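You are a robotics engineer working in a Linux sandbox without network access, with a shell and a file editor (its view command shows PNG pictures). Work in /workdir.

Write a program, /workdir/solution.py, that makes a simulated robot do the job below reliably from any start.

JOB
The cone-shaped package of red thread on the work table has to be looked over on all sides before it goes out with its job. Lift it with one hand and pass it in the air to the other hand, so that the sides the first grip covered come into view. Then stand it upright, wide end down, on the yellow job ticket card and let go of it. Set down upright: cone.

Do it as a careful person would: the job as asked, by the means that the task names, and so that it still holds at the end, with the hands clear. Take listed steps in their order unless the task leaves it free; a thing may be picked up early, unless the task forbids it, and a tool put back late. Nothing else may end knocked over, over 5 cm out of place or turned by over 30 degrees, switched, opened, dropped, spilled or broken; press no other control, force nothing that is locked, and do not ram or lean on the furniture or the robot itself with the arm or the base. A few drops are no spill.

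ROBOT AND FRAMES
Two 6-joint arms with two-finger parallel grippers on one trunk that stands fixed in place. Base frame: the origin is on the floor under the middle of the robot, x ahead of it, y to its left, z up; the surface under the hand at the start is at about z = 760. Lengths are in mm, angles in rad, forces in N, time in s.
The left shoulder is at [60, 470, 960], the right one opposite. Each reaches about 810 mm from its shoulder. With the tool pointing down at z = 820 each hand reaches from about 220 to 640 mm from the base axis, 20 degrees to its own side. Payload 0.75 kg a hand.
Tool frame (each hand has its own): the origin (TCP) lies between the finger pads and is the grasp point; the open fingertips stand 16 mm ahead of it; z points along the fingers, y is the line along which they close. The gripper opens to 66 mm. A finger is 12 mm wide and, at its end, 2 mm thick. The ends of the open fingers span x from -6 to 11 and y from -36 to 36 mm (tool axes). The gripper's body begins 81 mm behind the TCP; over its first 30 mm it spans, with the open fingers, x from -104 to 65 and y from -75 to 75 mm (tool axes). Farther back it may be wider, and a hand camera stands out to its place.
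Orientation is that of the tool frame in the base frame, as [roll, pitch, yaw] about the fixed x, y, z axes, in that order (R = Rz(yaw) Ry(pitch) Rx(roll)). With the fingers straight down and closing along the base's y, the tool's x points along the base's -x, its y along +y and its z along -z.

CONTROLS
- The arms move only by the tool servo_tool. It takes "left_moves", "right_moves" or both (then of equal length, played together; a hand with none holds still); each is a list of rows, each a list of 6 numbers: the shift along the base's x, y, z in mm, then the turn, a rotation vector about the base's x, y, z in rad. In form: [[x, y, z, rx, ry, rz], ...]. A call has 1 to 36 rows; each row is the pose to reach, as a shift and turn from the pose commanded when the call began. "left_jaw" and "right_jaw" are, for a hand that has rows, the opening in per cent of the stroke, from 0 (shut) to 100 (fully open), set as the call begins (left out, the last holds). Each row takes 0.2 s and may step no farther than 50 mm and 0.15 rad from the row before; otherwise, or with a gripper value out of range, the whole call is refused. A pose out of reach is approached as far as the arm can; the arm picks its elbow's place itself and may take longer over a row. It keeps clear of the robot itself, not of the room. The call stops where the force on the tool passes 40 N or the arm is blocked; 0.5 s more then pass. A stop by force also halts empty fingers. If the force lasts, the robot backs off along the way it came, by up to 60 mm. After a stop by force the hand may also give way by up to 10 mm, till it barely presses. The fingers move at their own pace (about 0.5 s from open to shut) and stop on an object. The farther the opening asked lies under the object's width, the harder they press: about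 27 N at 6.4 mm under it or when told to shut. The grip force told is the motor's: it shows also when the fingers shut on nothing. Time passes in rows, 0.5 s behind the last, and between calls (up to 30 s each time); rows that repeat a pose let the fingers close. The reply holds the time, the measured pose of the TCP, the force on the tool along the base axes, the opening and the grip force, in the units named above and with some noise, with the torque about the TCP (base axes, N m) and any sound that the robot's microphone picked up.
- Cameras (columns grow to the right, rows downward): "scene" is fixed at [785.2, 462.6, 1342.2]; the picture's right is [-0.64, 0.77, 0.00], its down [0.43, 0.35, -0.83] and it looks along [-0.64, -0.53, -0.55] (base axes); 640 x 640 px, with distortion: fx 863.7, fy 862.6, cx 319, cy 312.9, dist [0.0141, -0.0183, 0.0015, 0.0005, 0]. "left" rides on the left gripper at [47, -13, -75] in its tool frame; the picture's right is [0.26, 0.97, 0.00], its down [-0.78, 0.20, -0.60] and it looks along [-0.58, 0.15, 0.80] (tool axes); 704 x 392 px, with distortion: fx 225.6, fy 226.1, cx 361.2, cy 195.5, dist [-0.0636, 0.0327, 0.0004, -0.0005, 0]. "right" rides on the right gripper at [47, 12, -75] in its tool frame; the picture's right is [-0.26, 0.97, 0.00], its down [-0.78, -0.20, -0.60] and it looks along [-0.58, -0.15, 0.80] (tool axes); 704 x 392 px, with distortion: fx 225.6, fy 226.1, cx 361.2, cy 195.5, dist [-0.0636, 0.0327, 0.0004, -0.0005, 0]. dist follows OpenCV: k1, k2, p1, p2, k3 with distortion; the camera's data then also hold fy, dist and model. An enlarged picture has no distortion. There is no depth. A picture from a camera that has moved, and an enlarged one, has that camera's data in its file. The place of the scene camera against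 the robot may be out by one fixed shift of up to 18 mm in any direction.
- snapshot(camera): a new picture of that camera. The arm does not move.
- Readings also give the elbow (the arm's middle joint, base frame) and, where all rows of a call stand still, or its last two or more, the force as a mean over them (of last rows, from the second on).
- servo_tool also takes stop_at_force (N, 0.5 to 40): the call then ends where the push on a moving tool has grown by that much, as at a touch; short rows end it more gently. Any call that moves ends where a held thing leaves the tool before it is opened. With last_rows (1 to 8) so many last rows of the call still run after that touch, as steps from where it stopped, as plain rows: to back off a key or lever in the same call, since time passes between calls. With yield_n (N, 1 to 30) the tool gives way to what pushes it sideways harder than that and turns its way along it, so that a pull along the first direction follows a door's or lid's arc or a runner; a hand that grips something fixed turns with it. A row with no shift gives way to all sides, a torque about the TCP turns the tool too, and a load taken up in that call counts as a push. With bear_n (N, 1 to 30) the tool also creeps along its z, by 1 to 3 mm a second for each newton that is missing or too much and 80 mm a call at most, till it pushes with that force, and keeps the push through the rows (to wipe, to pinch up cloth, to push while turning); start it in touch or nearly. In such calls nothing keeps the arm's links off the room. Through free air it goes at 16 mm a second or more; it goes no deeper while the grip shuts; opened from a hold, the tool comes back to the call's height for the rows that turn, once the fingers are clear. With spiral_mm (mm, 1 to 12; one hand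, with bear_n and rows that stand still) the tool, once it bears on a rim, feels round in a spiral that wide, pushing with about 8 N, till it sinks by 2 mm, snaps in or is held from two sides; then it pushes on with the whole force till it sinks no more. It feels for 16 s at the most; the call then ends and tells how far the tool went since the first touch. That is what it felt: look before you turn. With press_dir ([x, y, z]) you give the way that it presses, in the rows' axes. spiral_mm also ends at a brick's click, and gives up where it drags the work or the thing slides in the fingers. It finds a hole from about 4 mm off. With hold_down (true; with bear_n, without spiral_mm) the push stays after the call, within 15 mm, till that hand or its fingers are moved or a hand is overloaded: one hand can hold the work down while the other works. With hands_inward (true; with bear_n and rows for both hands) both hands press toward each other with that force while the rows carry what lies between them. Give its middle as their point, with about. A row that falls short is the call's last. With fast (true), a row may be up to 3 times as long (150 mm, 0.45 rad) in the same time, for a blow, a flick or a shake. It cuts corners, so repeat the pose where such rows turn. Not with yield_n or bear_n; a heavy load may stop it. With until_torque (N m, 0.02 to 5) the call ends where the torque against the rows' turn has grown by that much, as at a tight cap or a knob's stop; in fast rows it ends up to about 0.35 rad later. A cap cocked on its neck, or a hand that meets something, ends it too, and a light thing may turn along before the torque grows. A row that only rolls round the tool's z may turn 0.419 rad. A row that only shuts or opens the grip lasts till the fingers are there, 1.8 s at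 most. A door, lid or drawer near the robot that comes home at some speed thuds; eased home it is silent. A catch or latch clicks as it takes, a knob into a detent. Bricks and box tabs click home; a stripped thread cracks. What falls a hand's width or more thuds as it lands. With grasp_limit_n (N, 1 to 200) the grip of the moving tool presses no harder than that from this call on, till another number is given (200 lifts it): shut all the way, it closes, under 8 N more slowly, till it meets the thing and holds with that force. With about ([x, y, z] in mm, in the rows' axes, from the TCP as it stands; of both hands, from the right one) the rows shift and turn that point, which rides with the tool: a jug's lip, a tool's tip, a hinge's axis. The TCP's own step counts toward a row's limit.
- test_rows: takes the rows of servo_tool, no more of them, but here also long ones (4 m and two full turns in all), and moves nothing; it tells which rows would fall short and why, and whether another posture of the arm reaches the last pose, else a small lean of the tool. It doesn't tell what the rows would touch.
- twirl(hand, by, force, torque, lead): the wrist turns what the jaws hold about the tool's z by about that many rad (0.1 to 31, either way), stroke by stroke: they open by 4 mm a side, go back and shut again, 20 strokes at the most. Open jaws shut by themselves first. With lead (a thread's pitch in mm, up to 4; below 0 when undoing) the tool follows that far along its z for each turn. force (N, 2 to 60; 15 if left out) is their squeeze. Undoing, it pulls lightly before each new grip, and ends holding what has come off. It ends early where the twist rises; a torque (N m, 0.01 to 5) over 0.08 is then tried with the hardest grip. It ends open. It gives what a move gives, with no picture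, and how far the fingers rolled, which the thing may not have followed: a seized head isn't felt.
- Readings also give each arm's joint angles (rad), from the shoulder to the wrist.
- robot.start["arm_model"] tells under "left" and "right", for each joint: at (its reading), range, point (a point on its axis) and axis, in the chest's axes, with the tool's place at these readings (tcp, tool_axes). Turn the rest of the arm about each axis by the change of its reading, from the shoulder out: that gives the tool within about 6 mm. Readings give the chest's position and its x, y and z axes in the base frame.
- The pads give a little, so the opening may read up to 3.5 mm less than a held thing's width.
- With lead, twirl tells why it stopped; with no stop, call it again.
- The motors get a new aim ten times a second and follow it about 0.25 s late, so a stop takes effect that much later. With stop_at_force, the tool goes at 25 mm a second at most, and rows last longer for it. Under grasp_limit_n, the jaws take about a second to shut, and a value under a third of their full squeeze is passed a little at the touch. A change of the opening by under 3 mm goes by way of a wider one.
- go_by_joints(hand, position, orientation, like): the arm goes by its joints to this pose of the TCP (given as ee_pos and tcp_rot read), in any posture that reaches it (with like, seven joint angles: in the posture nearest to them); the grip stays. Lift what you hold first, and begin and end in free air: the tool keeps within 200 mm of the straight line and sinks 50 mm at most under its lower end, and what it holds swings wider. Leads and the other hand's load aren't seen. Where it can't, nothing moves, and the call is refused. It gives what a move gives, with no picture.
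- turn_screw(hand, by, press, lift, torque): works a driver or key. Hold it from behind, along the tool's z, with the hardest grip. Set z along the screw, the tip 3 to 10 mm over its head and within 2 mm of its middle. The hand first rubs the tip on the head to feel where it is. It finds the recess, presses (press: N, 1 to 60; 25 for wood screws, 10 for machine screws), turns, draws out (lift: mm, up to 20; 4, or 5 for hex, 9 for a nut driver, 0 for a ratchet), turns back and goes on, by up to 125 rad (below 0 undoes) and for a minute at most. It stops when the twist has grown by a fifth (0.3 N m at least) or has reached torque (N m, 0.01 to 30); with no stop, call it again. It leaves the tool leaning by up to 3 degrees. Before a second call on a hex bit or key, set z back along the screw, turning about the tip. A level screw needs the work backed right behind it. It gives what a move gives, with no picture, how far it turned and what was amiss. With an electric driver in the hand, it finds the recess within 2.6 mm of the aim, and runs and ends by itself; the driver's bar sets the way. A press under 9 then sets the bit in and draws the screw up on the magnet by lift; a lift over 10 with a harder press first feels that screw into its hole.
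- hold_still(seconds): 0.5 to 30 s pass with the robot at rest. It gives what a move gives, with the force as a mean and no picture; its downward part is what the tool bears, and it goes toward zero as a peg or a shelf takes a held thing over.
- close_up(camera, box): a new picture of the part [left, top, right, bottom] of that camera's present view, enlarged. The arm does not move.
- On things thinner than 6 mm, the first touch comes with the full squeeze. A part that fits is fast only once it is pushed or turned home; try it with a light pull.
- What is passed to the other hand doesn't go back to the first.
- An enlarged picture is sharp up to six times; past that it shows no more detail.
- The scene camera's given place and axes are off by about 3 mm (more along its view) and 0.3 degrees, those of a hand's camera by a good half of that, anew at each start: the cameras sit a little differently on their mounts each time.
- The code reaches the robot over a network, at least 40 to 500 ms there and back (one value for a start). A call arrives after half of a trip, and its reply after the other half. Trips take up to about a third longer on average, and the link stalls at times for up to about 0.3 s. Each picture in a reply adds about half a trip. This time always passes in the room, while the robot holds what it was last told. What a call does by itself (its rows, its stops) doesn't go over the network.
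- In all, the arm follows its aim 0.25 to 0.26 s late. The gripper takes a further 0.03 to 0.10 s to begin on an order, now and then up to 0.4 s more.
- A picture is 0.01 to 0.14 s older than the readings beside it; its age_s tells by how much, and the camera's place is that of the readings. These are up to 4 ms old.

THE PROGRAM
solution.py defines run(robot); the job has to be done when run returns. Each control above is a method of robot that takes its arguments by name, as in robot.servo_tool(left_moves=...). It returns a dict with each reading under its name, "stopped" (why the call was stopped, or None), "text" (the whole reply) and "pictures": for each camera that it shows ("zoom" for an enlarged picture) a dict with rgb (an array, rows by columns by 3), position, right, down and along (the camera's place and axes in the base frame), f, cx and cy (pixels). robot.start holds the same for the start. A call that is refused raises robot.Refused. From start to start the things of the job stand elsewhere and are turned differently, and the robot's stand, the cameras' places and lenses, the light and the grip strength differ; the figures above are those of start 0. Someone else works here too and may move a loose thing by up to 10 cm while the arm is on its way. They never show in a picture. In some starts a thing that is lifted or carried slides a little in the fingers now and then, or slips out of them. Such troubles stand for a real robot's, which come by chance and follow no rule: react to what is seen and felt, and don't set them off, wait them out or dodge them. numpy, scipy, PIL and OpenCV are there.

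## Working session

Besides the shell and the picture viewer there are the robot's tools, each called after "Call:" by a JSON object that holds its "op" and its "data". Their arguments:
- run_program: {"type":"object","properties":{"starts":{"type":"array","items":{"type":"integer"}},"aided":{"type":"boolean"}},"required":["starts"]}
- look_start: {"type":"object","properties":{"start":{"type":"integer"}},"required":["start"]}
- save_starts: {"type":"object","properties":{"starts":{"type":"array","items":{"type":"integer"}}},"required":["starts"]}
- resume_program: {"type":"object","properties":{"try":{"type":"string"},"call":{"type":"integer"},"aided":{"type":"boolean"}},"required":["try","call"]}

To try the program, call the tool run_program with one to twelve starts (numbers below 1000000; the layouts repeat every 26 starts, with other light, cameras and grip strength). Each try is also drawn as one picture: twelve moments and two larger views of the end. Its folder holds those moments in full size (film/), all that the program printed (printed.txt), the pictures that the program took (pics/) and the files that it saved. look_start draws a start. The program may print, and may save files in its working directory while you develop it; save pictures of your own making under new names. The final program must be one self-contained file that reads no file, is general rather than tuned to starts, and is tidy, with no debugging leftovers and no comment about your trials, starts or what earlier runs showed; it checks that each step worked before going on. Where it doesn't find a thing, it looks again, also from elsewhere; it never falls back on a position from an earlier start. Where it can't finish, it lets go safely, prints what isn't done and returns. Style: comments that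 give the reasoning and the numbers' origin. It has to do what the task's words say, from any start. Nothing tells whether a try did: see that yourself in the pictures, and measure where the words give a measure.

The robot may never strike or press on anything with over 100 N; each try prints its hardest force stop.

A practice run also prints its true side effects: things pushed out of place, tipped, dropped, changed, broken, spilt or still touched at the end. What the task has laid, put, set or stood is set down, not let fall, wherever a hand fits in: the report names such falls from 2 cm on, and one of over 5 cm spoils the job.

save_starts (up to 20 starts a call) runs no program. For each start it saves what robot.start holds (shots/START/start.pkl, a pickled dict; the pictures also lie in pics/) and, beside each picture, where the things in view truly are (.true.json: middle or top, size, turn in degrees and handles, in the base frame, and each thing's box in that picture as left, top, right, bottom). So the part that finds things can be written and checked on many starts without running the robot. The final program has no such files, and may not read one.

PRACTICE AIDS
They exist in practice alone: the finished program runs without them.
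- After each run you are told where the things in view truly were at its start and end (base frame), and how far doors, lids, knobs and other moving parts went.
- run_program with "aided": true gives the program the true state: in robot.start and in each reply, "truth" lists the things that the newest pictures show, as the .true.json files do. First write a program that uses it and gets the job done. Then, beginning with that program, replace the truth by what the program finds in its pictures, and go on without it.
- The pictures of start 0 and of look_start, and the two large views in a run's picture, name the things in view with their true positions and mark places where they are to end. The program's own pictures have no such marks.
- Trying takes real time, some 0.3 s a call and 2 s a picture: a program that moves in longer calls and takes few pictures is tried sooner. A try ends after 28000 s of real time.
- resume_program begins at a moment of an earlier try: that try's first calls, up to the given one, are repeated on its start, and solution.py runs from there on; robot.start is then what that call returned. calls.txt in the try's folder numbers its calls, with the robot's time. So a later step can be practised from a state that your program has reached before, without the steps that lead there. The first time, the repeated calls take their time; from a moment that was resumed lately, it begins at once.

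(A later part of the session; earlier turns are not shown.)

View /workdir/pics/m.png

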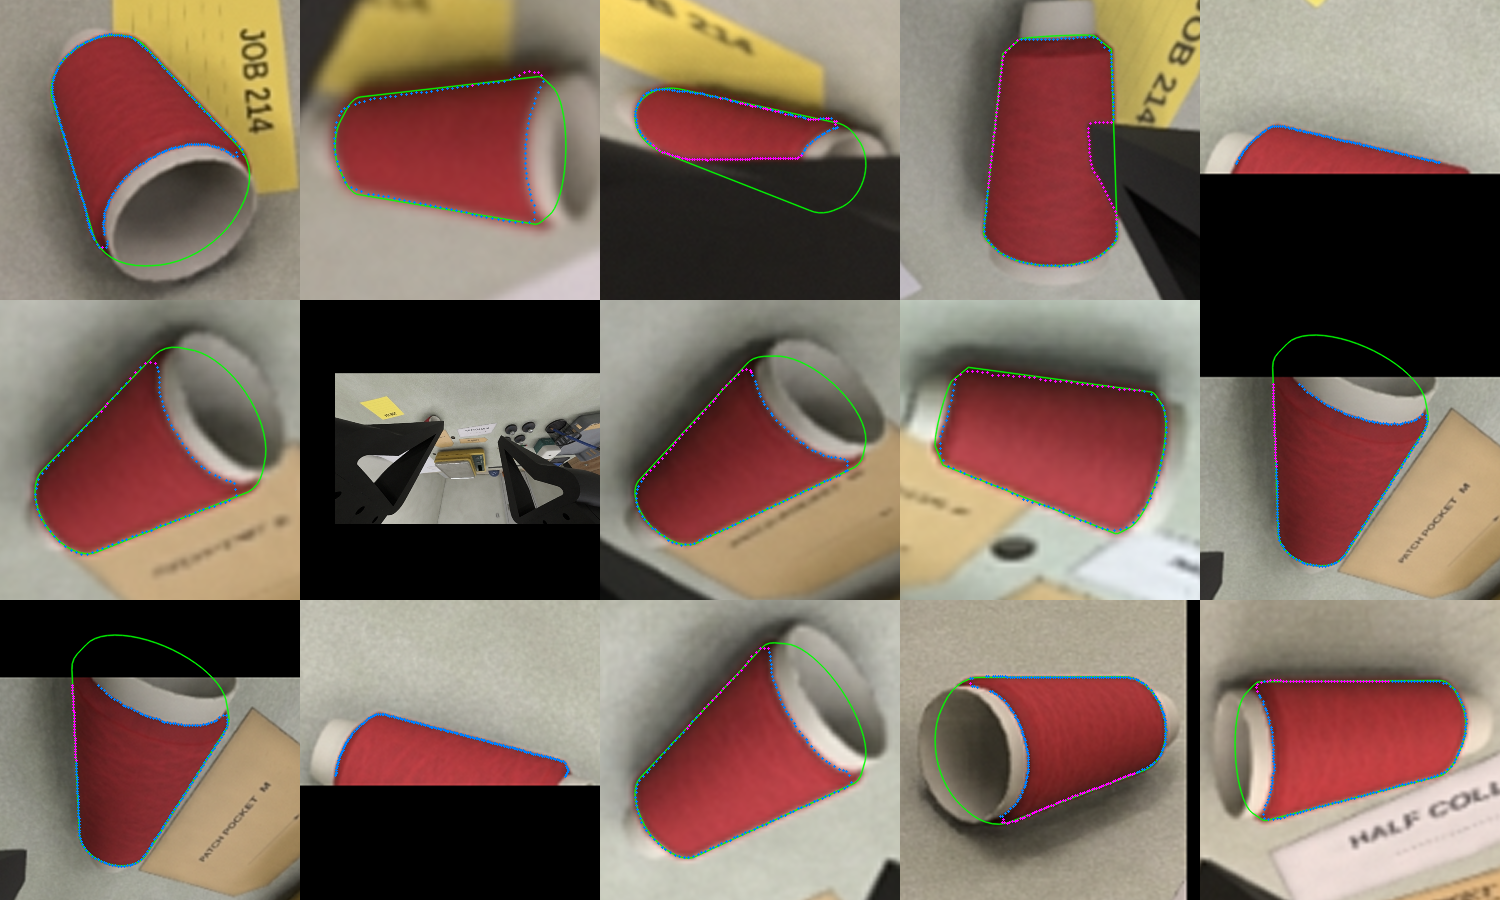

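```bash
cd /workdir; cat mk.sh; cat src/head.py; cat src/see.py
```

```text
#!/bin/bash
cat src/head.py src/see.py src/arm.py src/job.py "$@" > solution.py; python3 -c "import ast;ast.parse(open('solution.py').read())"
from collections import namedtuple
from itertools import combinations

import cv2
import numpy as np
from scipy.optimize import least_squares
from scipy.spatial.transform import Rotation

# ----------------------------------------------------------------------------- the things
TABLE = 760.0                       # height of the table top (from the job's description)
UP = np.array([0.0, 0.0, 1.0])
# The cone as (height over its foot, radius), measured in an enlarged picture: the red winding,
# and the white ends of the tube under and over it.
WINDING = [(9.5, 30.3), (13.6, 33.7), (98.5, 22.8), (103.9, 15.5)]
FOOT = [(0.0, 31.4), (9.5, 30.3)]
NOSE = [(103.9, 15.5), (117.0, 13.5)]
RIM = FOOT[0][1]
TAPER = np.arctan2(33.7 - 22.8, 98.5 - 13.6)


def rings(profile):
    turn = np.linspace(0, 2 * np.pi, 48, endpoint=False)
    return np.vstack([np.c_[r * np.cos(turn), r * np.sin(turn), h + 0 * turn] for h, r in profile])


CONE_SHAPE, FOOT_SHAPE, NOSE_SHAPE = rings(WINDING), rings(FOOT), rings(NOSE)
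TICKET_SHAPE = np.array([[x * 63.5, y * 38.0, 0.0] for x in (-1, 1) for y in (-1, 1)])  # 5 x 3 inch

# A thing as one picture shows it: `place` is the middle of the cone's foot or of the ticket,
# `axes` its rotation (z along the cone's axis or the ticket's normal), `score` how well it
# fits (1 at best), and `share` how much of it is in sight.
Seen = namedtuple("Seen", "place axes score share")


def unit(v):
    return v / np.linalg.norm(v)


def turned(rotvec):
    return Rotation.from_rotvec(rotvec).as_matrix()


def angle(a, b):
    return float(np.arccos(np.clip(unit(a) @ unit(b), -1, 1)))


def swing(a, b):
    """The shortest rotation that takes direction a to direction b."""
    normal = np.cross(a, b)
    return turned(normal / max(np.linalg.norm(normal), 1e-9) * angle(a, b))


def cone_width(height):
    return 2 * float(np.interp(height, *zip(*WINDING)))


def in_work_area(point):
    """Ahead of the trunk and within what the two arms can reach."""
    return 200 < point[0] < 850 and abs(point[1]) < 900


# ----------------------------------------------------------------------------- seeing
def hull_distance(points, corners):
    """Signed distance (positive outside) of 2-D points from the corners' convex hull."""
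    start = corners[cv2.convexHull(corners.astype(np.float32), returnPoints=False)[:, 0]]
    side = np.roll(start, -1, axis=0) - start
    normal = np.c_[side[:, 1], -side[:, 0]] / np.maximum(np.linalg.norm(side, axis=1), 1e-9)[:, None]
    return (points @ normal.T - (start * normal).sum(1)).max(1)


class View:
    """One picture: finds the cone and the ticket by fitting their known outlines to it."""

    def __init__(self, picture, fixed):
        self.eye = np.array(picture["position"], float)
        self.axes = np.array([picture[k] for k in ("right", "down", "along")], float)
        self.f = picture["f"]
        self.lens = np.array([[self.f, 0, picture["cx"]],
                              [0, picture.get("fy", self.f), picture["cy"]], [0, 0, 1]])
        self.dist = np.array(picture.get("dist", np.zeros(5)), float)
        # How far the camera's told pose may be out, in rad and in mm of the table's height:
        # the scene camera by 0.3 degrees and a shift, a hand's camera by 2 to 6 degrees.
        self.sd_turn, self.sd_height = (0.01, 10.0) if fixed else (0.07, 20.0)
        rgb = cv2.GaussianBlur(np.asarray(picture["rgb"], np.float32), (0, 0), 0.7)
        # Table, walls and floor are near grey, so the bright dull pixels give the light's colour.
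        some = rgb[::4, ::4].reshape(-1, 3)
        top = some.max(1)
        dull = some[(some.min(1) > 0.62 * top) & (top > 70) & (top < 250)]
        white = np.median(dull, axis=0) if len(dull) > 50 else np.full(3, 150.0)
        r, g, b = np.moveaxis(rgb * (white.mean() / white).astype(np.float32), 2, 0)
        # The thread has three times as much red as green or blue; wood and the manila patterns
        # have far less, and orange things lack the blue.
        self.redness = r - (g + b) / 2
        self.red = (r > 1.7 * np.maximum(g, b)) & (self.redness > 18) & (g - b < 0.2 * (r - b))
        # (r - g) / (r - b) is under 0.2 on the ticket, even overexposed, and over 0.4 on manila.
        self.yellowness = g - b - 1.2 * np.maximum(r - g, 0)
        self.yellow = (b < 0.84 * g) & (r - g < 0.29 * (r - b)) & (g < 1.15 * r) & (g > 80)
        # What may stand in front of a thing: the black robot, and the cone before the ticket.
        self.in_front = (np.maximum(r, g) < 0.5 * white.mean()) | self.red

    def flat(self, points):
        """Points of the base frame in an ideal picture (pixels from the optical axis)."""
        q = (points - self.eye) @ self.axes.T
        return self.f * q[:, :2] / np.maximum(q[:, 2:], 10.0)

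    def pixels(self, points):
        rays = np.c_[np.clip(self.flat(points) / self.f, -1.8, 1.8), np.ones(len(points))]
        return cv2.projectPoints(rays, np.zeros(3), np.zeros(3), self.lens, self.dist)[0][:, 0]

    def undistorted(self, pixels):
        pixels = np.asarray(pixels, float).reshape(-1, 1, 2)
        return self.f * cv2.undistortPoints(pixels, self.lens, self.dist)[:, 0]

    def on_level(self, flat, height):
        """Where the rays through ideal picture points meet a level plane; None if one doesn't."""
        rays = np.c_[flat / self.f, np.ones(len(flat))] @ self.axes
        reach = (height - self.eye[2]) / np.minimum(rays[:, 2], -1e-9)
        return self.eye + reach[:, None] * rays if ((0 < reach) & (reach < 3000)).all() else None

    def cover(self, points):
        """The mask of the points' convex outline, and its whole area, in the picture or not."""
        hull = cv2.convexHull(self.pixels(points).round().astype(np.int32))
        mask = cv2.fillConvexPoly(np.zeros(self.red.shape, np.uint8), hull, 1)
        return mask > 0, max(cv2.contourArea(hull), 1.0)

    @staticmethod
    def blobs(mask, most):
        """The largest patches of a mask; parts split by a thin line or by print count as one."""
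        mask = cv2.morphologyEx(mask.astype(np.uint8), cv2.MORPH_OPEN, np.ones((3, 3), np.uint8))
        count, labels = cv2.connectedComponents(cv2.dilate(mask, np.ones((5, 5), np.uint8)))
        areas = np.bincount(labels[mask > 0], minlength=count)
        return [(labels == k) & (mask > 0) for k in np.argsort(-areas)[:most] if areas[k] > 120]

    def outline(self, blob, colour):
        """Sub-pixel points round a patch, and which of them border on something in front."""
        contours = cv2.findContours(blob.astype(np.uint8), cv2.RETR_EXTERNAL, cv2.CHAIN_APPROX_NONE)[0]
        points = np.vstack(contours)[:, 0]
        points = points[((points > 4) & (points < np.array(blob.shape[::-1]) - 5)).all(1)]
        points = points[::1 + len(points) // 300]
        if len(points) < 20:
            return None
        slope = np.gradient(cv2.GaussianBlur(blob.astype(np.float32), (0, 0), 2.0))
        normal = -np.stack([s[points[:, 1], points[:, 0]] for s in slope[::-1]], axis=1)
        normal /= np.maximum(np.linalg.norm(normal, axis=1, keepdims=True), 1e-9)
        steps = np.arange(-4, 4.1, 0.5)
        line = (points[:, None] + steps[None, :, None] * normal[:, None]).astype(np.float32)
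        level = cv2.remap(colour, line[..., 0], line[..., 1], cv2.INTER_LINEAR)
        inner, outer = level[:, :5].max(1), level[:, -2:].mean(1)
        # The edge is where the colour has fallen half way, whatever the blur.
        above = level - (inner + outer)[:, None] / 2
        last = np.minimum(len(steps) - 1 - np.argmax(above[:, ::-1] > 0, axis=1), len(steps) - 2)
        a, b = (above[np.arange(len(points)), last + k] for k in (0, 1))
        edge = points + normal * (steps[last] + 0.5 * a / np.maximum(a - b, 1e-3))[:, None]
        within, beyond = (tuple(line[:, k].round().astype(int).T[::-1]) for k in (0, -1))
        good = blob[within] & ~blob[beyond] & (inner - outer > 10) & (b <= 0)
        if good.sum() < 20:
            return None
        return self.undistorted(edge[good]), self.in_front[beyond][good]

    def fit(self, blob, outline, shape, place, axes, sd_place, sd_turn):
        """Move a shape from a guess, held by the given spreads, till it matches the outline."""
        edge, maybe_cut = outline
        spread = np.r_[sd_place, sd_turn]
        weight = np.sqrt(40 / len(edge)) / 0.5      # worth about 40 points good to half a pixel
        outermost = hull_distance(edge, edge) > -2.0

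        def placed(points, x):
            return place + x[:3] + points @ (turned(x[3:]) @ axes).T

        def end_in_front(x):        # the white end of the tube that hides part of the winding
            over = (turned(x[3:]) @ axes)[:, 2] @ (self.eye - place - x[:3])
            if shape is not CONE_SHAPE or WINDING[0][0] < over < WINDING[-1][0]:
                return None
            return NOSE_SHAPE if over > WINDING[0][0] else FOOT_SHAPE

        def misfit(x, tolerance, used, end):
            out = hull_distance(edge, self.flat(placed(shape, x)))
            if end is not None:
                out = np.maximum(out, -hull_distance(edge, self.flat(placed(end, x))))
            # No colour can lie outside the outline, but anything in front may cut into it.
            cut = np.where(maybe_cut, 0.3, 1.0) * out / np.sqrt(1 + (out / tolerance) ** 2)
            spill = out / (1 + (out / (2 * tolerance)) ** 2) ** 0.25
            return np.r_[weight * used * np.where(out < 0, cut, spill), x / spread]

        x = np.zeros(6)
        for tolerance, fine in ((20.0, False), (4.0, False), (3.0, True), (1.0, True)):
            x = least_squares(misfit, x, x_scale=[1] * 3 + [0.02] * 3, max_nfev=20, ftol=1e-4,
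                              args=(tolerance, outermost | fine, end_in_front(x) if fine else None)).x
        # A good fit holds the whole patch, has no background inside, and stays near the guess.
        cover, area = self.cover(placed(shape, x))
        if end_in_front(x) is not None:
            hidden = cover & self.cover(placed(end_in_front(x), x))[0]
            cover, area = cover & ~hidden, max(area - hidden.sum(), 1.0)
        held = (blob & cover).sum()
        score = held / blob.sum() * held / max((cover & (blob | ~self.in_front)).sum(), 1)
        score -= 0.01 * np.sum((x / spread) ** 2)
        return Seen(place + x[:3], turned(x[3:]) @ axes, score, held / area)

    def cone_near(self, place, axes, sd_place=25.0, sd_turn=0.1):
        """The cone where it is expected, also in a hand and in the air; None if it isn't there."""
        zone = self.cover(place + CONE_SHAPE @ axes.T)[0]
        parts = [b for b in self.blobs(self.red, 5) if (b & zone).any()]
        outline = parts and self.outline(np.any(parts, axis=0), self.redness)
        if not outline:
            return None
        return best_of([self.fit(np.any(parts, axis=0), outline, CONE_SHAPE, place, axes,
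                                 [sd_place] * 3, [sd_turn] * 3)], share=0.2)

    def cone_on_table(self):
        """The cone anywhere on the table, standing or lying; None if it isn't in the picture."""
        spread = [60, 60, self.sd_height]
        fits = []
        for blob in self.blobs(self.red, 3):
            outline = self.outline(blob, self.redness)
            # The winding's middle is 53 mm up the axis, where it has a radius of 29.
            centre = self.undistorted(np.argwhere(blob).mean(0)[::-1])
            standing, lying = self.on_level(centre, TABLE + 53), self.on_level(centre, TABLE + 29)
            if outline is None or standing is None or not in_work_area(standing[0]):
                continue
            fits.append(self.fit(blob, outline, CONE_SHAPE, standing[0] - 53 * UP, np.eye(3),
                                 spread, [self.sd_turn] * 3))
            if fits[-1].score > 0.9:
                continue
            for heading in np.arange(6) * np.pi / 3:
                axes = turned(heading * UP) @ turned([0, np.pi / 2 + TAPER, 0])
                fits.append(self.fit(blob, outline, CONE_SHAPE, lying[0] - 53 * axes[:, 2], axes,
                                     spread, [self.sd_turn + 0.02] * 2 + [1.0]))
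        return best_of(fits, share=0.55)

    def ticket(self):
        """The ticket anywhere on the table, also partly hidden; None if it isn't in the picture."""
        fits = []
        parts = self.blobs(self.yellow, 4)
        # The cone in front of it may cut the ticket in two.
        for blob in parts + [a | b for a, b in combinations(parts[:3], 2)]:
            outline = self.outline(blob, self.yellowness)
            rim = outline and self.on_level(outline[0], TABLE)
            if rim is None or not in_work_area(rim.mean(0)):
                continue
            centre, sides, degrees = cv2.minAreaRect(rim[:, :2].astype(np.float32))
            if not 60 < max(sides) < 220:
                continue
            heading = np.radians(degrees + (90 if sides[0] < sides[1] else 0))
            for axes in turned(heading * UP), turned((heading + np.pi / 2) * UP):
                fits.append(self.fit(blob, outline, TICKET_SHAPE, np.r_[centre, TABLE], axes,
                                     [60, 60, self.sd_height], [self.sd_turn] * 2 + [1.0]))
                if fits[-1].score > 0.9:
                    break
        return best_of(fits, share=0.35)


def best_of(fits, share):
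    """The best fit that shows at least that share of the thing.  Blur and print cost a true fit
    up to a tenth of its score; the wrong shape or pose loses well over a fifth."""
    return max((f for f in fits if f.score > 0.8 and f.share > share),
               key=lambda f: f.score + 0.1 * f.share, default=None)
```

```bash
cd /workdir; cat src/arm.py
```

```text
# ----------------------------------------------------------------------------- moving
# Friction holds a joint still while its aim is within about this much (rad) of it: waist,
# shoulder, elbow, wrist, roll.  A little under what the readings show, so as not to overshoot.
DEAD_BAND = np.array([0.0025, 0.018, 0.009, 0.002, 0.0])
STROKE = 66.0
MOST_ROLL, MOST_BEND = 2.95, 1.7        # the ranges of the roll and the wrist, less 0.1 rad


class Setback(Exception):
    """A step didn't work; the job can be taken up again from a new look."""


def tool_axes(heading, pitch, roll=0.0):
    """The tool pointing `pitch` under the level toward `heading`; with no roll its jaws close
    level and its camera is on the underside."""
    return Rotation.from_euler("ZYZ", [heading, np.pi / 2 + pitch, roll]).as_matrix()


class Hand:
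    """One arm.  Its tool is kept in the upright plane through the shoulder, so a pose is a place,
    a pitch and a roll.  The cone is round, so any heading will do; and only in that plane can
    the wrist pass through straight without the forearm having to flip."""

    def __init__(self, robot, name, readings):
        self.robot, self.name, self.readings = robot, name, readings
        model = robot.start["arm_model"][name]
        points = np.array(model["point"])
        self.shoulder = points[1] + robot.start["chest position"]
        self.links = np.linalg.norm(np.diff([*points[[1, 3, 5]], model["tcp"]], axis=0), axis=1)
        # For turning this class's joint angles into the robot's own.
        self.sense = np.array([np.sign(model["axis"][0][2]), 1, 1, 1, 1])
        self.zero = np.array(model["at"])[[0, 1, 3, 5, 6]] - self.sense * self.joints(*self.pose)
        self.aim = self.joints(*self.pose)      # the joints as last commanded
        self.lost_aim = True            # ... and whether that is only a guess
        self.slack = np.zeros(5)        # where in its dead band each joint's aim lies
        self.sag = np.zeros(5)          # what the aim has to lead by besides
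        self.held = None                # the held cone's foot and axis in the tool frame
        self.at_cone = False            # whether the fingers may be round the cone

    # ---- readings and geometry
    @property
    def place(self):
        return np.array(self.readings[self.name + "_ee_pos"])

    @property
    def axes(self):
        return Rotation.from_euler("xyz", self.readings[self.name + "_tcp_rot"]).as_matrix()

    @property
    def width(self):
        return self.readings[self.name + "_gripper_width"]

    @property
    def holding(self):
        return self.held is not None and self.width > 20    # even the nose is 27 mm thick

    @property
    def cone(self):
        """The held cone's foot and axis in the base frame."""
        return self.place + self.axes @ self.held[0], self.axes @ self.held[1]

    @property
    def pose(self):
        local = turned(-self.heading(self.place) * UP) @ self.axes
        return self.place, np.arctan2(-local[2, 2], local[0, 2]), np.arctan2(local[1, 0], local[1, 1])

    def heading(self, point):
        return np.arctan2(point[1] - self.shoulder[1], point[0] - self.shoulder[0])

    def distance(self, point):
        return np.linalg.norm((point - self.shoulder)[:2])

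    def outward(self, point):
        return unit((point - self.shoulder) * [1, 1, 0])

    def wrist(self, place, pitch):
        """How far out from the shoulder and how far under it the wrist is."""
        return (np.array([self.distance(place), self.shoulder[2] - place[2]])
                - self.links[2] * np.array([np.cos(pitch), np.sin(pitch)]))

    def spare_reach(self, place, pitch):
        return self.links[:2].sum() - np.linalg.norm(self.wrist(place, pitch))

    def joints(self, place, pitch, roll):
        """Waist, shoulder, elbow, wrist (these three count downward) and roll for a pose."""
        out, under = self.wrist(place, pitch)
        a, b = self.links[:2]
        c = np.clip(np.hypot(out, under), 20.0, a + b - 1.0)
        shoulder = np.arctan2(under, out) - np.arccos((a * a + c * c - b * b) / (2 * a * c))
        elbow = np.arccos((c * c - a * a - b * b) / (2 * a * b))
        return np.array([self.heading(place), shoulder, elbow, pitch - shoulder - elbow, roll])

    def tool(self, joints):
        slopes = np.cumsum(joints[1:4])
        out, under = self.links @ np.cos(slopes), self.links @ np.sin(slopes)
        place = self.shoulder + [out * np.cos(joints[0]), out * np.sin(joints[0]), -under]
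        return place, tool_axes(joints[0], slopes[2], joints[4])

    def pose_for(self, inner_point, inner_axis, point, axis, with_roll=True):
        """The pose that brings a point and a direction of the tool frame onto given ones."""
        place = point
        for _ in range(3):      # the heading is the TCP's, which depends a little on the answer
            heading = self.heading(place)
            want = turned(-heading * UP) @ axis
            aside = np.clip(want[1] / np.hypot(*inner_axis[:2]), -1, 1)
            roll = (np.arctan2(inner_axis[1], -inner_axis[0]) - np.arcsin(aside)) * with_roll
            rolled = turned(roll * UP) @ inner_axis
            pitch = np.arctan2(want[0], want[2]) + np.arctan2(-rolled[2], -rolled[0])
            place = point - tool_axes(heading, pitch, roll) @ inner_point
        return place, pitch, roll

    def pose_across(self, inner_point, point, axis, pitch):
        """The pose with this pitch whose jaws close square to an axis, the camera toward its foot."""
        local = tool_axes(self.heading(point), pitch).T @ axis
        roll = np.arctan2(-local[1], -local[0])
        if abs(roll - self.pose[2]) > np.pi and abs(roll) > MOST_ROLL:
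            roll = -roll        # half a turn either way is alike: stay on the present side
        roll = np.clip(roll, -MOST_ROLL, MOST_ROLL)
        return point - tool_axes(self.heading(point), pitch, roll) @ inner_point, pitch, roll

    # ---- commands
    def take_aim(self):
        """Rows count from the pose last commanded, which no reading gives.  Going by the joints
        to where the hand already is makes it known."""
        joints = self.joints(*self.pose) + self.sag
        place, axes = self.tool(joints)
        like = np.insert(self.zero + self.sense * joints, [2, 3], 0.0)
        self.readings.update(self.robot.go_by_joints(
            hand=self.name, position=place.tolist(), like=like.tolist(),
            orientation=Rotation.from_matrix(axes).as_euler("xyz").tolist()))
        self.aim, self.slack, self.lost_aim = joints, np.zeros(5), False

    def play(self, aims, opening=None):
        """Command these joint aims as rows.  Raises Setback if the arm is stopped or the cone gone."""
        path = [self.aim]
        for aim in aims:
            # A row may step 50 mm and 0.15 rad.  No joint goes faster than that either: the elbow
            # of a stretched arm would have to race, and fall behind.
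            shift = np.linalg.norm(self.tool(aim)[0] - self.tool(path[-1])[0])
            step = aim - path[-1]
            turn = max(abs(step[0]) + abs(step[1:4].sum()) + abs(step[4]), np.abs(step).max())
            path += list(np.linspace(path[-1], aim, int(max(shift / 45, turn / 0.14)) + 2)[1:])
        order = {} if opening is None else {self.name + "_jaw": min(100 * opening / STROKE, 100.0)}
        for first in range(0, len(path) - 1, 22):       # 22 rows stay under half a turn
            (start, start_axes), *poses = [self.tool(q) for q in path[first:first + 23]]
            order[self.name + "_moves"] = [
                np.r_[place - start, Rotation.from_matrix(axes @ start_axes.T).as_rotvec()].tolist()
                for place, axes in poses]
            reply = self.robot.servo_tool(**order)
            self.readings.update(reply)
            self.aim = path[first + len(poses)]
            fault = reply["stopped"] or ("out of reach" in reply["text"] and "a pose is out of reach")
            if fault:           # the rows ended somewhere on the way
                self.aim, self.slack, self.lost_aim = self.joints(*self.pose), np.zeros(5), True
            if self.held is not None and not self.holding:
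                self.held = None
                raise Setback(f"the cone has slipped out of the {self.name} hand")
            if fault:
                raise Setback(f"the {self.name} hand was stopped: {fault}")

    def move(self, place, pitch, roll=0.0, step=30.0, opening=None, free=True):
        """Go straight to a pose, at `step` mm a row.  What is left over after a `free` move, one
        that touches nothing, is put down to sag and made up for from then on."""
        start, goal = np.hstack(self.pose), np.r_[place, pitch, roll]
        count = int(max(np.linalg.norm((goal - start)[:3]) / step, np.abs(goal - start)[3:].sum() / 0.11))
        path = [self.joints(p[:3], p[3], p[4]) for p in np.linspace(start, goal, count + 2)]
        aims = []
        for before, joints in zip(path, path[1:]):
            # A joint that turns round has its aim carried across the dead band at once; one that
            # hardly moves (under 5 mrad at the shoulder) only part of the way.
            self.slack = np.clip(self.slack + 8 * (joints - before), -DEAD_BAND, DEAD_BAND)
            aims.append(joints + self.sag + self.slack)
        self.play(aims + aims[-1:], opening)
        if free and not self.lost_aim:
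            self.sag = np.clip(self.aim - self.joints(*self.pose) - self.slack, -0.05, 0.05)

    def shift(self, by, **how):
        place, pitch, roll = self.pose
        self.move(place + by, pitch, roll, **how)

    def touch_down(self, way):
        """Lower the held cone along `way`, and on until the table bears it.  The force readings are
        too rough to tell, but the soft arm then stays above its aim: in free air it follows
        within 2 mm."""
        place, pitch, roll = self.pose
        for deeper in range(4, 36, 3):
            goal = place + way - deeper * UP
            self.move(goal, pitch, roll, step=4.0, free=False)
            if self.place[2] - goal[2] > 3:
                self.slack = np.zeros(5)        # stay there, but push no more
                self.play([self.joints(*self.pose) + self.sag] * 2)
                return
        raise Setback("the cone doesn't meet the table")

    def jaws(self, opening):
        if opening > 0:
            self.held = None
        self.play([self.aim] * 4, opening)
```

```bash
cd /workdir; cat src/job.py
```

```text
# ----------------------------------------------------------------------------- the job
# A grip: the tool's pitch against the standing cone, the height on the cone's axis where the
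# pads bear, and that spot in the tool frame (the fingertips' middle is at x = 3).  The first
# hand takes the top of the winding from above, the second its middle from the side; by the
# grippers' measures that leaves 5 mm between their fingers and 15 mm between their bodies, and
# the second hand's camera stays 16 mm over the table when the cone is set down.
Grip = namedtuple("Grip", "pitch height pad")
HIGH_GRIP = Grip(np.radians(55), 89.0, np.array([3.0, 0.0, 10.0]))
LOW_GRIP = Grip(np.radians(15), 55.0, np.array([3.0, 0.0, 6.0]))
# For a cone that was dropped: well within the winding, yet so high that the hand clears the table.
SPARE_GRIP = Grip(np.radians(45), 78.0, np.array([3.0, 0.0, 8.0]))
# The lowest corners of a hand, in the tool frame: of its camera, its body and its wrist.
UNDERSIDE = np.array([[65.0, 0.0, -74.0], [65.0, 0.0, -111.0], [35.0, 0.0, -200.0]])
# Where the cone's foot is while it changes hands: clearly in the air, 130 mm in from the table's
# edge, and where the two arms meet at 98 degrees, so that the grips lie on different sides.
MEETING = np.array([470.0, 0.0, TABLE + 75])


def is_standing(axis):
    return axis[2] > 0.8


def on_table(point):
    return np.r_[point[:2], TABLE]


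def inner_axis(pitch):
    """The cone's axis in the frame of a tool that grips it at this pitch."""
    return np.array([-np.cos(pitch), 0.0, -np.sin(pitch)])


def grip_pitch(axis):
    return np.arctan2(-axis[2], -axis[0])


class Job:
    def __init__(self, robot):
        self.robot = robot
        self.readings = dict(robot.start)
        self.hands = [Hand(robot, name, self.readings) for name in ("left", "right")]
        self.giver = None       # the hand that lifts the cone
        self.passed = False     # whether the other one has had it from that hand, in the air
        self.ticket = None      # the ticket's middle, as last seen

    def other(self, hand):
        return self.hands[hand is self.hands[0]]

    @property
    def taker(self):
        return self.other(self.giver)

    # ---- looking
    def view(self, camera):
        return View(self.robot.snapshot(camera=camera)["pictures"][camera], camera == "scene")

    def enlarged(self, camera, view, points):
        """A close-up round some points: outlines come out several times more exactly."""
        pixels = view.pixels(points)
        size = np.array(view.red.shape[::-1])
        middle = (pixels.min(0) + pixels.max(0)) / 2
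        half = np.clip((0.65 * np.ptp(pixels, axis=0) / size).max(), 1 / 12, 0.5) * size
        middle = np.clip(middle, half, size - half)
        box = [int(v) for v in np.r_[middle - half, middle + half]]
        return View(self.robot.close_up(camera=camera, box=box)["pictures"]["zoom"], camera == "scene")

    def find(self, finder, what):
        """Look for a thing on the table: with the scene camera, then with each empty hand's
        camera, which is swung over its own half of the table."""
        seen = finder(self.view("scene"))
        for hand in self.hands:
            if seen or hand.holding:
                continue
            self.stand_by(hand)
            for degrees in (50, 25, 72, -5):        # toward the robot's middle
                heading = -np.sign(hand.shoulder[1]) * np.radians(degrees)
                place = hand.shoulder + 380 * np.array([np.cos(heading), np.sin(heading), 0])
                hand.move(on_table(place) + 290 * UP, np.radians(75))
                seen = finder(self.view(hand.name)) or finder(self.view("scene"))
                if seen:
                    break
            self.stand_by(hand)
        if seen is None:
            raise Setback(f"no camera finds the {what}")
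        return seen

    def look_at_held(self, hand):
        """Measure how the cone sits in the fingers, with the hand's own camera."""
        view = self.view(hand.name)
        # Should it have slid or swung far, the opening tells at what height it is held now.
        height = np.interp(-hand.width, [-cone_width(14), -cone_width(98), -28], [14, 98, 110])
        guesses = [hand.held] + [(SPARE_GRIP.pad - height * axis, axis)
                                 for axis in map(inner_axis, np.radians([45, 15, 75, -15]))]
        fits = []
        for foot, axis in guesses:
            cone = view.cone_near(hand.place + hand.axes @ foot, swing(UP, hand.axes @ axis), 15.0, 0.25)
            fits += [cone] if cone else []
            if cone and cone.score > 0.9:
                break
        if not fits:
            raise Setback(f"the {hand.name} hand's camera doesn't see the cone in its fingers")
        cone = max(fits, key=lambda fit: fit.score)
        hand.held = hand.axes.T @ (cone.place - hand.place), hand.axes.T @ cone.axes[:, 2]

    def watch(self, hand, higher=0.0):
        """Put an empty hand's camera about 290 mm from the ticket, looking down on it through the
        gap between the fingertips, which is 13 degrees off the tool's z."""
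        reach = hand.distance(self.ticket)
        back = np.clip(235, reach - 570, reach - 150)
        high = np.sqrt(max(290**2 - back**2, 170**2)) + higher
        pitch = np.arctan2(high, back) + np.radians(13)
        eye = self.ticket + (45 + high) * UP - back * hand.outward(self.ticket)
        hand.move(eye - tool_axes(hand.heading(self.ticket), pitch) @ [47, 0, -75], pitch)

    def gauge(self, foot, axis):
        """The way from the cone's lowest point to the ticket's middle, and the cone's axis with the
        ticket taken as level.  Both come from one picture, so the camera's own errors drop out."""
        for camera, higher in ((self.giver.name, 0), ("scene", 0), (self.giver.name, 70)):
            if higher:
                self.watch(self.giver, higher)
            view = self.view(camera)
            ticket, cone = view.ticket(), view.cone_near(foot, swing(UP, axis), 40.0, 0.15)
            if ticket and cone:
                view = self.enlarged(camera, view, np.vstack([
                    cone.place + CONE_SHAPE @ cone.axes.T, ticket.place + TICKET_SHAPE @ ticket.axes.T]))
                close = view.ticket(), view.cone_near(cone.place, cone.axes, 40.0, 0.15)
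                if all(close):
                    ticket, cone = close
                level = swing(ticket.axes[:, 2], UP)
                axis = level @ cone.axes[:, 2]
                return level @ (ticket.place - cone.place) + RIM * np.hypot(*axis[:2]) * UP, axis
        raise Setback("no camera sees both the cone and the ticket")

    # ---- handling
    def back_out(self, hand):
        """Draw the fingers straight back from the cone, rising at least by one in four."""
        if hand.at_cone:
            back = -hand.axes[:, 2]
            hand.shift(70 * np.r_[back[:2], max(back[2], 0.25)], step=12.0)
            hand.at_cone = False

    def stand_by(self, hand):
        """Take an empty hand back toward its shoulder, well over the cone and clear of the other."""
        self.back_out(hand)
        if hand.place[2] < TABLE + 170:
            hand.shift((TABLE + 190 - hand.place[2]) * UP - 30 * hand.outward(hand.place))
        if hand.lost_aim:
            hand.take_aim()
        place = on_table(hand.shoulder + 350 * hand.outward(MEETING)) + 220 * UP
        if np.linalg.norm(place - hand.place) > 25 or hand.width < STROKE - 3:
            hand.move(place, np.radians(50), opening=STROKE)

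    def grasp(self, hand, cone, grip, pitch=None):
        """Bring the open jaws round the cone along the tool's z, and shut them.  A hand's readings
        are out by degrees, but its camera is fixed to its fingers: so it looks anew before each
        step, and the error dies away with the distance.  `pitch` is given for a lying cone."""
        def aim(gap):
            pad, axis = grip.pad + [0, 0, gap], cone.axes[:, 2]
            if pitch is not None:
                return hand.pose_across(pad, cone.place + grip.height * axis, axis, pitch)
            # A steep tool can't follow the cone's sideways lean by rolling, and needn't.
            return hand.pose_for(pad, inner_axis(grip.pitch), cone.place + grip.height * axis, axis,
                                 with_roll=grip.pitch < 0.6)

        # At 62 mm the high grip's fingertips are still over the cone's top, wherever it stands.
        gaps = [120, 62, 25, 0]
        for look in range(16):
            hand.move(*aim(gaps[0]), step=12.0 if look else 30.0)
            hand.at_cone = True
            seen = self.view(hand.name).cone_near(cone.place, cone.axes)
            # The first look also takes up the difference between two cameras.
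            if seen is None or np.linalg.norm(seen.place - cone.place) > (25 if look else 75):
                raise Setback("the cone isn't where it was")
            cone = seen
            off = hand.axes.T @ (aim(gaps[0])[0] - hand.place)
            # The open jaws clear the cone by 4 mm a side, so sideways counts most.  Friction lets
            # the arm settle no better than 2 or 3 mm, so later tries ask for less.
            if (np.abs(off) < np.array([2.0, 1.5, 2.5]) + 0.07 * gaps[0] + 0.15 * look).all():
                gaps.pop(0)
                if not gaps:
                    break
        else:
            raise Setback(f"the {hand.name} hand doesn't get round the cone")
        hand.jaws(0)
        # The pads' lower edge meets the cone first, and they give by a millimetre or two.
        if abs(hand.width - cone_width(grip.height - 7) + 1.5) > 6:
            hand.jaws(STROKE)
            raise Setback(f"the {hand.name} hand's grip missed")
        hand.held = hand.axes.T @ (cone.place - hand.place), hand.axes.T @ cone.axes[:, 2]

    def lift(self, hand):
        """Raise the cone till it clears the table however it swings, and see that it came along."""
        rise = MEETING[2] + np.linalg.norm(hand.held[0]) - hand.place[2]
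        if rise > 20:
            hand.shift(rise * UP, step=12.0)
        if hand.lost_aim:
            hand.take_aim()
        self.look_at_held(hand)

    def standing_axis(self, hand):
        """How the held cone is to be stood: upright, or leaning outward by just enough to keep the
        hand 10 mm off the table.  It rights itself from up to 30 degrees."""
        foot, axis = hand.held
        x, _, z = (UNDERSIDE - foot).T
        lean = max((np.arctan2(x, -z) + np.arcsin(10 / np.hypot(x, z))).max() - grip_pitch(axis), 0.0)
        return np.cos(lean) * UP + np.sin(lean) * hand.outward(hand.place)

    def carry(self, hand, point, with_roll=True):
        """Bring the cone's foot to a point; it may slide in the fingers on the way."""
        for _ in range(3):
            pose = hand.pose_for(*hand.held, point, self.standing_axis(hand), with_roll)
            if hand.spare_reach(*pose[:2]) < 5:
                self.put_down(hand)
                raise Setback(f"the {hand.name} hand doesn't reach that far with this grip")
            hand.move(*pose, step=15.0)
            self.look_at_held(hand)
            if np.linalg.norm(hand.cone[0] - point) < 15:
                return

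    def put_down(self, hand):
        """Stand the cone on the table between the arms, where this hand reaches with any grip."""
        self.stand_by(self.other(hand))
        point = on_table(MEETING - 50 * hand.outward(MEETING)) + 35 * UP
        hand.move(*hand.pose_for(*hand.held, point, self.standing_axis(hand)), step=12.0)
        hand.touch_down(-20 * UP)
        hand.jaws(STROKE)
        self.stand_by(hand)

    # ---- the steps
    def pick(self):
        """Take the cone from the table; once it has been passed, only with the second hand."""
        for hand in self.hands:
            self.stand_by(hand)
        cone = self.find(View.cone_on_table, "cone")
        if not is_standing(cone.axes[:, 2]):
            self.pick_lying(cone)
            return
        self.ticket = on_table(self.find(View.ticket, "ticket").place)
        cone = cone._replace(place=on_table(cone.place), axes=np.eye(3))

        def stretch(giver):     # the high grip reaches 80 mm less far than the low one's 780
            return max(giver.distance(cone.place) + 80, self.other(giver).distance(self.ticket))

        if self.passed:
            hand, grip, points = self.taker, SPARE_GRIP, [cone.place, self.ticket]
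        else:
            if self.giver is None or stretch(self.giver) > 780:
                self.giver = min(self.hands, key=stretch)
            hand, grip, points = self.giver, HIGH_GRIP, [cone.place]
        # A flatter tool reaches farther.
        while grip.pitch > 0.3 and any(hand.spare_reach(p + grip.height * UP, grip.pitch) < 22 for p in points):
            grip = grip._replace(pitch=grip.pitch - 0.04)
        self.grasp(hand, cone, grip)

    def pick_lying(self, cone):
        """Take a cone that has fallen over, across its axis, in a grip that can stand it up."""
        axis = cone.axes[:, 2]
        point = np.r_[(cone.place + SPARE_GRIP.height * axis)[:2], TABLE + 25]
        cone = cone._replace(place=point - SPARE_GRIP.height * axis)
        if not self.passed and (self.giver is None or self.giver.distance(point) > 640):
            self.giver = min(self.hands, key=lambda hand: hand.distance(point))
        hand = self.taker if self.passed else self.giver

        def drawback(pitch):    # best is the low grip's pitch against the cone, with level jaws
            place, _, roll = hand.pose_across(SPARE_GRIP.pad, point, axis, pitch)
            axes = tool_axes(hand.heading(place), pitch, roll)
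            if hand.spare_reach(place, pitch) < 20 or hand.joints(place, pitch, roll)[3] > MOST_BEND:
                return np.inf
            return abs(grip_pitch(axes.T @ axis) - LOW_GRIP.pitch) + 1.5 * abs(axes[2, 1])

        pitch = min(np.radians(np.arange(44, 104, 2)), key=drawback)
        if drawback(pitch) == np.inf:
            raise Setback(f"the cone lies out of the {hand.name} hand's reach")
        self.grasp(hand, cone, SPARE_GRIP, pitch)
        if angle(self.standing_axis(hand), UP) > 0.3:
            hand.shift(15 * UP - 90 * hand.outward(hand.place), step=10.0)
            hand.touch_down(-10 * UP)
            hand.jaws(STROKE)
            raise Setback("the lying cone had to be drawn nearer for a better grip")

    def hand_over(self):
        """Hold the cone out between the arms; let go only when the other hand has it."""
        giver, taker = self.giver, self.taker

        def check_room():       # flatter or lower, the fingers would meet; steeper, the bodies
            foot, axis = giver.held
            if not (44 < np.degrees(grip_pitch(axis)) < 65 and (HIGH_GRIP.pad - foot) @ axis > 84):
                self.put_down(giver)
                raise Setback("this grip leaves the other hand no room, so the cone is taken anew")

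        if not taker.holding:
            self.stand_by(taker)
            self.lift(giver)
            check_room()
            self.carry(giver, MEETING, with_roll=False)
            check_room()
            foot, axis = giver.cone
            self.grasp(taker, Seen(foot, swing(UP, axis), 1, 1), LOW_GRIP)
        # Just 5 mm a side: opened fully, the giver's fingers would come near the taker's.
        giver.jaws(giver.width + 11)
        self.passed = taker.holding
        if not self.passed:
            raise Setback("the cone was lost between the hands")

    def set_down(self):
        """Stand the cone on the ticket.  The carrying hand can't see under it, so the other watches."""
        hand = self.taker
        self.stand_by(self.giver)
        self.lift(hand)
        self.ticket = on_table(self.find(View.ticket, "ticket").place)
        self.carry(hand, self.ticket + 50 * UP)
        self.watch(self.giver)
        down = False
        for look in range(12):
            foot, told_axis = hand.cone
            way, axis = self.gauge(foot, told_axis)
            off, gap, wanted = np.linalg.norm(way[:2]), -way[2], self.standing_axis(hand)
            if off > 60:
                raise Setback("the ticket isn't where it was")
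            # The whole rim is on the card within 6.6 mm of its middle; later tries ask for less.
            if off < 4.5 + look / 2 and angle(axis, wanted) < 0.05 + look / 100 and gap < 24:
                if down and gap < 4:
                    break
                hand.touch_down(way)
                down = True
            else:
                if down:
                    hand.shift(10 * UP, step=5.0)
                hand.move(*hand.pose_for(*hand.held, foot + way + 15 * UP, swing(axis, wanted) @ told_axis),
                          step=12.0)
                down = False
        else:
            raise Setback("the cone doesn't come to rest on the ticket")
        hand.jaws(STROKE)
        self.stand_by(hand)
        way, axis = self.gauge(foot, UP)
        if np.linalg.norm(way[:2]) > 15 or angle(axis, UP) > 0.15:
            raise Setback("the cone doesn't stand on the middle of the ticket")
        self.stand_by(self.giver)

    def attempt(self):
        """Take the job on from however things stand."""
        if not any(hand.holding for hand in self.hands):
            self.pick()
        if not self.passed:
            self.hand_over()
        self.set_down()

    def give_up(self):
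        """Leave the cone standing on the table and the hands clear."""
        for hand in sorted(self.hands, key=lambda hand: not hand.holding):
            if hand.holding and self.other(hand).holding:
                hand.jaws(hand.width + 11)
            if hand.holding:
                self.put_down(hand)
            self.stand_by(hand)


def run(robot):
    job = Job(robot)
    for step in [job.attempt] * 8 + [job.give_up] * 3:
        try:
            step()
        except (Setback, robot.Refused) as trouble:
            print(f"Setback: {trouble}.")
            continue
        if step == job.attempt:
            print("Done: the cone has changed hands in the air and stands on the ticket.")
            return
        break
    print("Not done: " + ("" if job.passed else "passing the cone to the other hand, and ")
          + "standing the cone on the ticket.")
```

```bash
cd /workdir; cat src/dev.py src/inj_topple.py; ls; ls tries 2>/dev/null | tail
```

```text
# ---- development only: log every call
np.set_printoptions(precision=1, suppress=True, linewidth=220)
import traceback
_LOG = []
_print = print
def log(*a):
    _LOG.append(' '.join(str(x) for x in a))
def print(*a):
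    log('PRINT', *a); _print(*a)
_TR = {}
def _truth(r):
    for t in r.get('truth', []) or []:
        if t['name'].startswith('cone'): _TR['c'] = (t['centre'], t['tilt'])
        if t['name'].startswith('job'): _TR['t'] = t['centre']
class _Robot:
    def __init__(s, r): s.r = r; s.start = r.start; s.Refused = r.Refused; s.n = 0; s.pics = []
    def __getattr__(s, k):
        f = getattr(s.r, k)
        def g(**kw):
            s.n += 1; r = f(**kw); _truth(r)
            if r.get('stopped'): log('STOPPED', r['stopped'])
            snd = [l for l in r['text'].split('\n') if 'sound' in l.lower() or 'heard' in l.lower()]
            if snd: log('SOUND', snd)
            _TR['n'] = s.n
            return r
        return g
_move, _jaws, _near, _gauge, _cih = Hand.move, Hand.jaws, View.cone_near, Job.gauge, Job.look_at_held
def _m(self, place, *a, **kw):
    p0 = self.place
    try: _move(self, place, *a, **kw)
    finally:
        log(f"{_TR['n']:3d} {self.readings['t']:5.1f} {self.name[0]} to", place, 'd', int(np.linalg.norm(place - p0)), 'err', self.place - place, 'p/r', np.degrees(self.pose[1:]).round(), 'sag', (1000*self.sag[:4]).round().astype(int), 'w', self.width, _TR.get('c', ''))
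def _j(self, o):
    try: _jaws(self, o)
    finally: log(f"{_TR['n']:3d} {self.readings['t']:5.1f} {self.name[0]} jaws", round(o), 'w', self.width, self.readings[self.name + '_grip_force'], _TR.get('c', ''))
def _n(self, place, axes, *a):
    s = _near(self, place, axes, *a)
    log(f"{_TR['n']:3d}      near", *(('None',) if s is None else (s.place - place, np.degrees(s.axes[:, 2]), round(s.score, 2), round(s.share, 2))))
    return s
def _g(self, *a, **k):
    r = _gauge(self, *a, **k)
    log('       gauge', r[0], np.degrees(r[1][:2]), 'true', 'c' in _TR and 't' in _TR and (np.array(_TR['t']) - _TR['c'][0] + [0, 0, 59], _TR['c'][1]))
    return r
def _c(self, hand, *a, **k):
    _cih(self, hand, *a, **k); foot, axis = hand.held
    log('       in hand: pad height', round((HIGH_GRIP.pad - foot) @ axis, 1), 'off', foot - (foot @ axis) * axis, 'pitch/side', np.degrees([np.arctan2(-axis[2], -axis[0]), np.arcsin(axis[1])]))
Hand.move, Hand.jaws, View.cone_near, Job.gauge, Job.look_at_held = _m, _j, _n, _g, _c
_run = run
def run(robot):
    _TR.clear(); _LOG.clear(); _TR['n'] = 0; _truth(robot.start)
    try: _run(_Robot(robot))
    except Exception:
        print(traceback.format_exc())
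    open('log.txt', 'w').write('\n'.join(_LOG).replace('array', '').replace('np.float64', '') + '\n')

def _knock(job, hand):
    rng = np.random.default_rng(int(abs(job.readings['left_ee_pos'][0] * 1000 + job.readings['t'] * 977)) + SEED)
    for _ in range(6):
        for h in job.hands: job.stand_by(h)
        cone = job.find(View.cone_on_table, "cone")
        if not is_standing(cone.axes[:, 2]): return
        cone = cone._replace(place=on_table(cone.place), axes=np.eye(3))
        hand.move(*hand.pose_for(HIGH_GRIP.pad + 80 * UP, inner_axis(1.1), cone.place + 89 * UP, UP, False))
        cone = job.view(hand.name).cone_near(cone.place, cone.axes)
        if cone is None: continue
        while True:
            psi = rng.uniform(-np.pi, np.pi) if REL is None else hand.heading(cone.place) + np.radians(REL + rng.normal() * 25)
            d = np.array([np.cos(psi), np.sin(psi), 0])
            end = cone.place + 120 * d
            if 380 < end[0] < 600 and hand.distance(end) < 720 or rng.random() < 0.001: break
        log('KNOCK toward', round(np.degrees(psi)), 'rel', round(np.degrees(psi - hand.heading(cone.place))))
        hand.jaws(0)
        p = cone.place + 160 * UP - 45 * d - 3 * hand.outward(cone.place)
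        hand.move(p, 1.1); hand.move(p - 42 * UP, 1.1)
        hand.move(p - 42 * UP + 90 * d, 1.1, step=44.0, free=False)
        hand.shift(70 * UP)
_attempt0 = Job.attempt
def _at(self):
    if not hasattr(self, 'knocked'):
        self.knocked = True
        _knock(self, self.hands[0])
        log('KNOCKED')
    _attempt0(self)
Job.attempt = _at
_cot = View.cone_on_table
def _cot2(self):
    s = _cot(self)
    log('       on table', s and (s.place, np.degrees([np.arctan2(s.axes[1,2], s.axes[0,2]), np.arcsin(s.axes[2,2])]), s.place + 58.5 * s.axes[:,2], round(s.score, 2), round(s.share, 2)), _TR.get('c'))
    return s
View.cone_on_table = _cot2
SEED, REL = 1, 0
clr.py
clr2.py
col.py
grip.py
lag.py
mk.sh
mont.py
ov.py
pics
plat.py
prof.py
runs
shots
solution.py
src
src_v1
start0
summ.py
t2.py
t3.py
t4.py
tl.py
tsee.py
```

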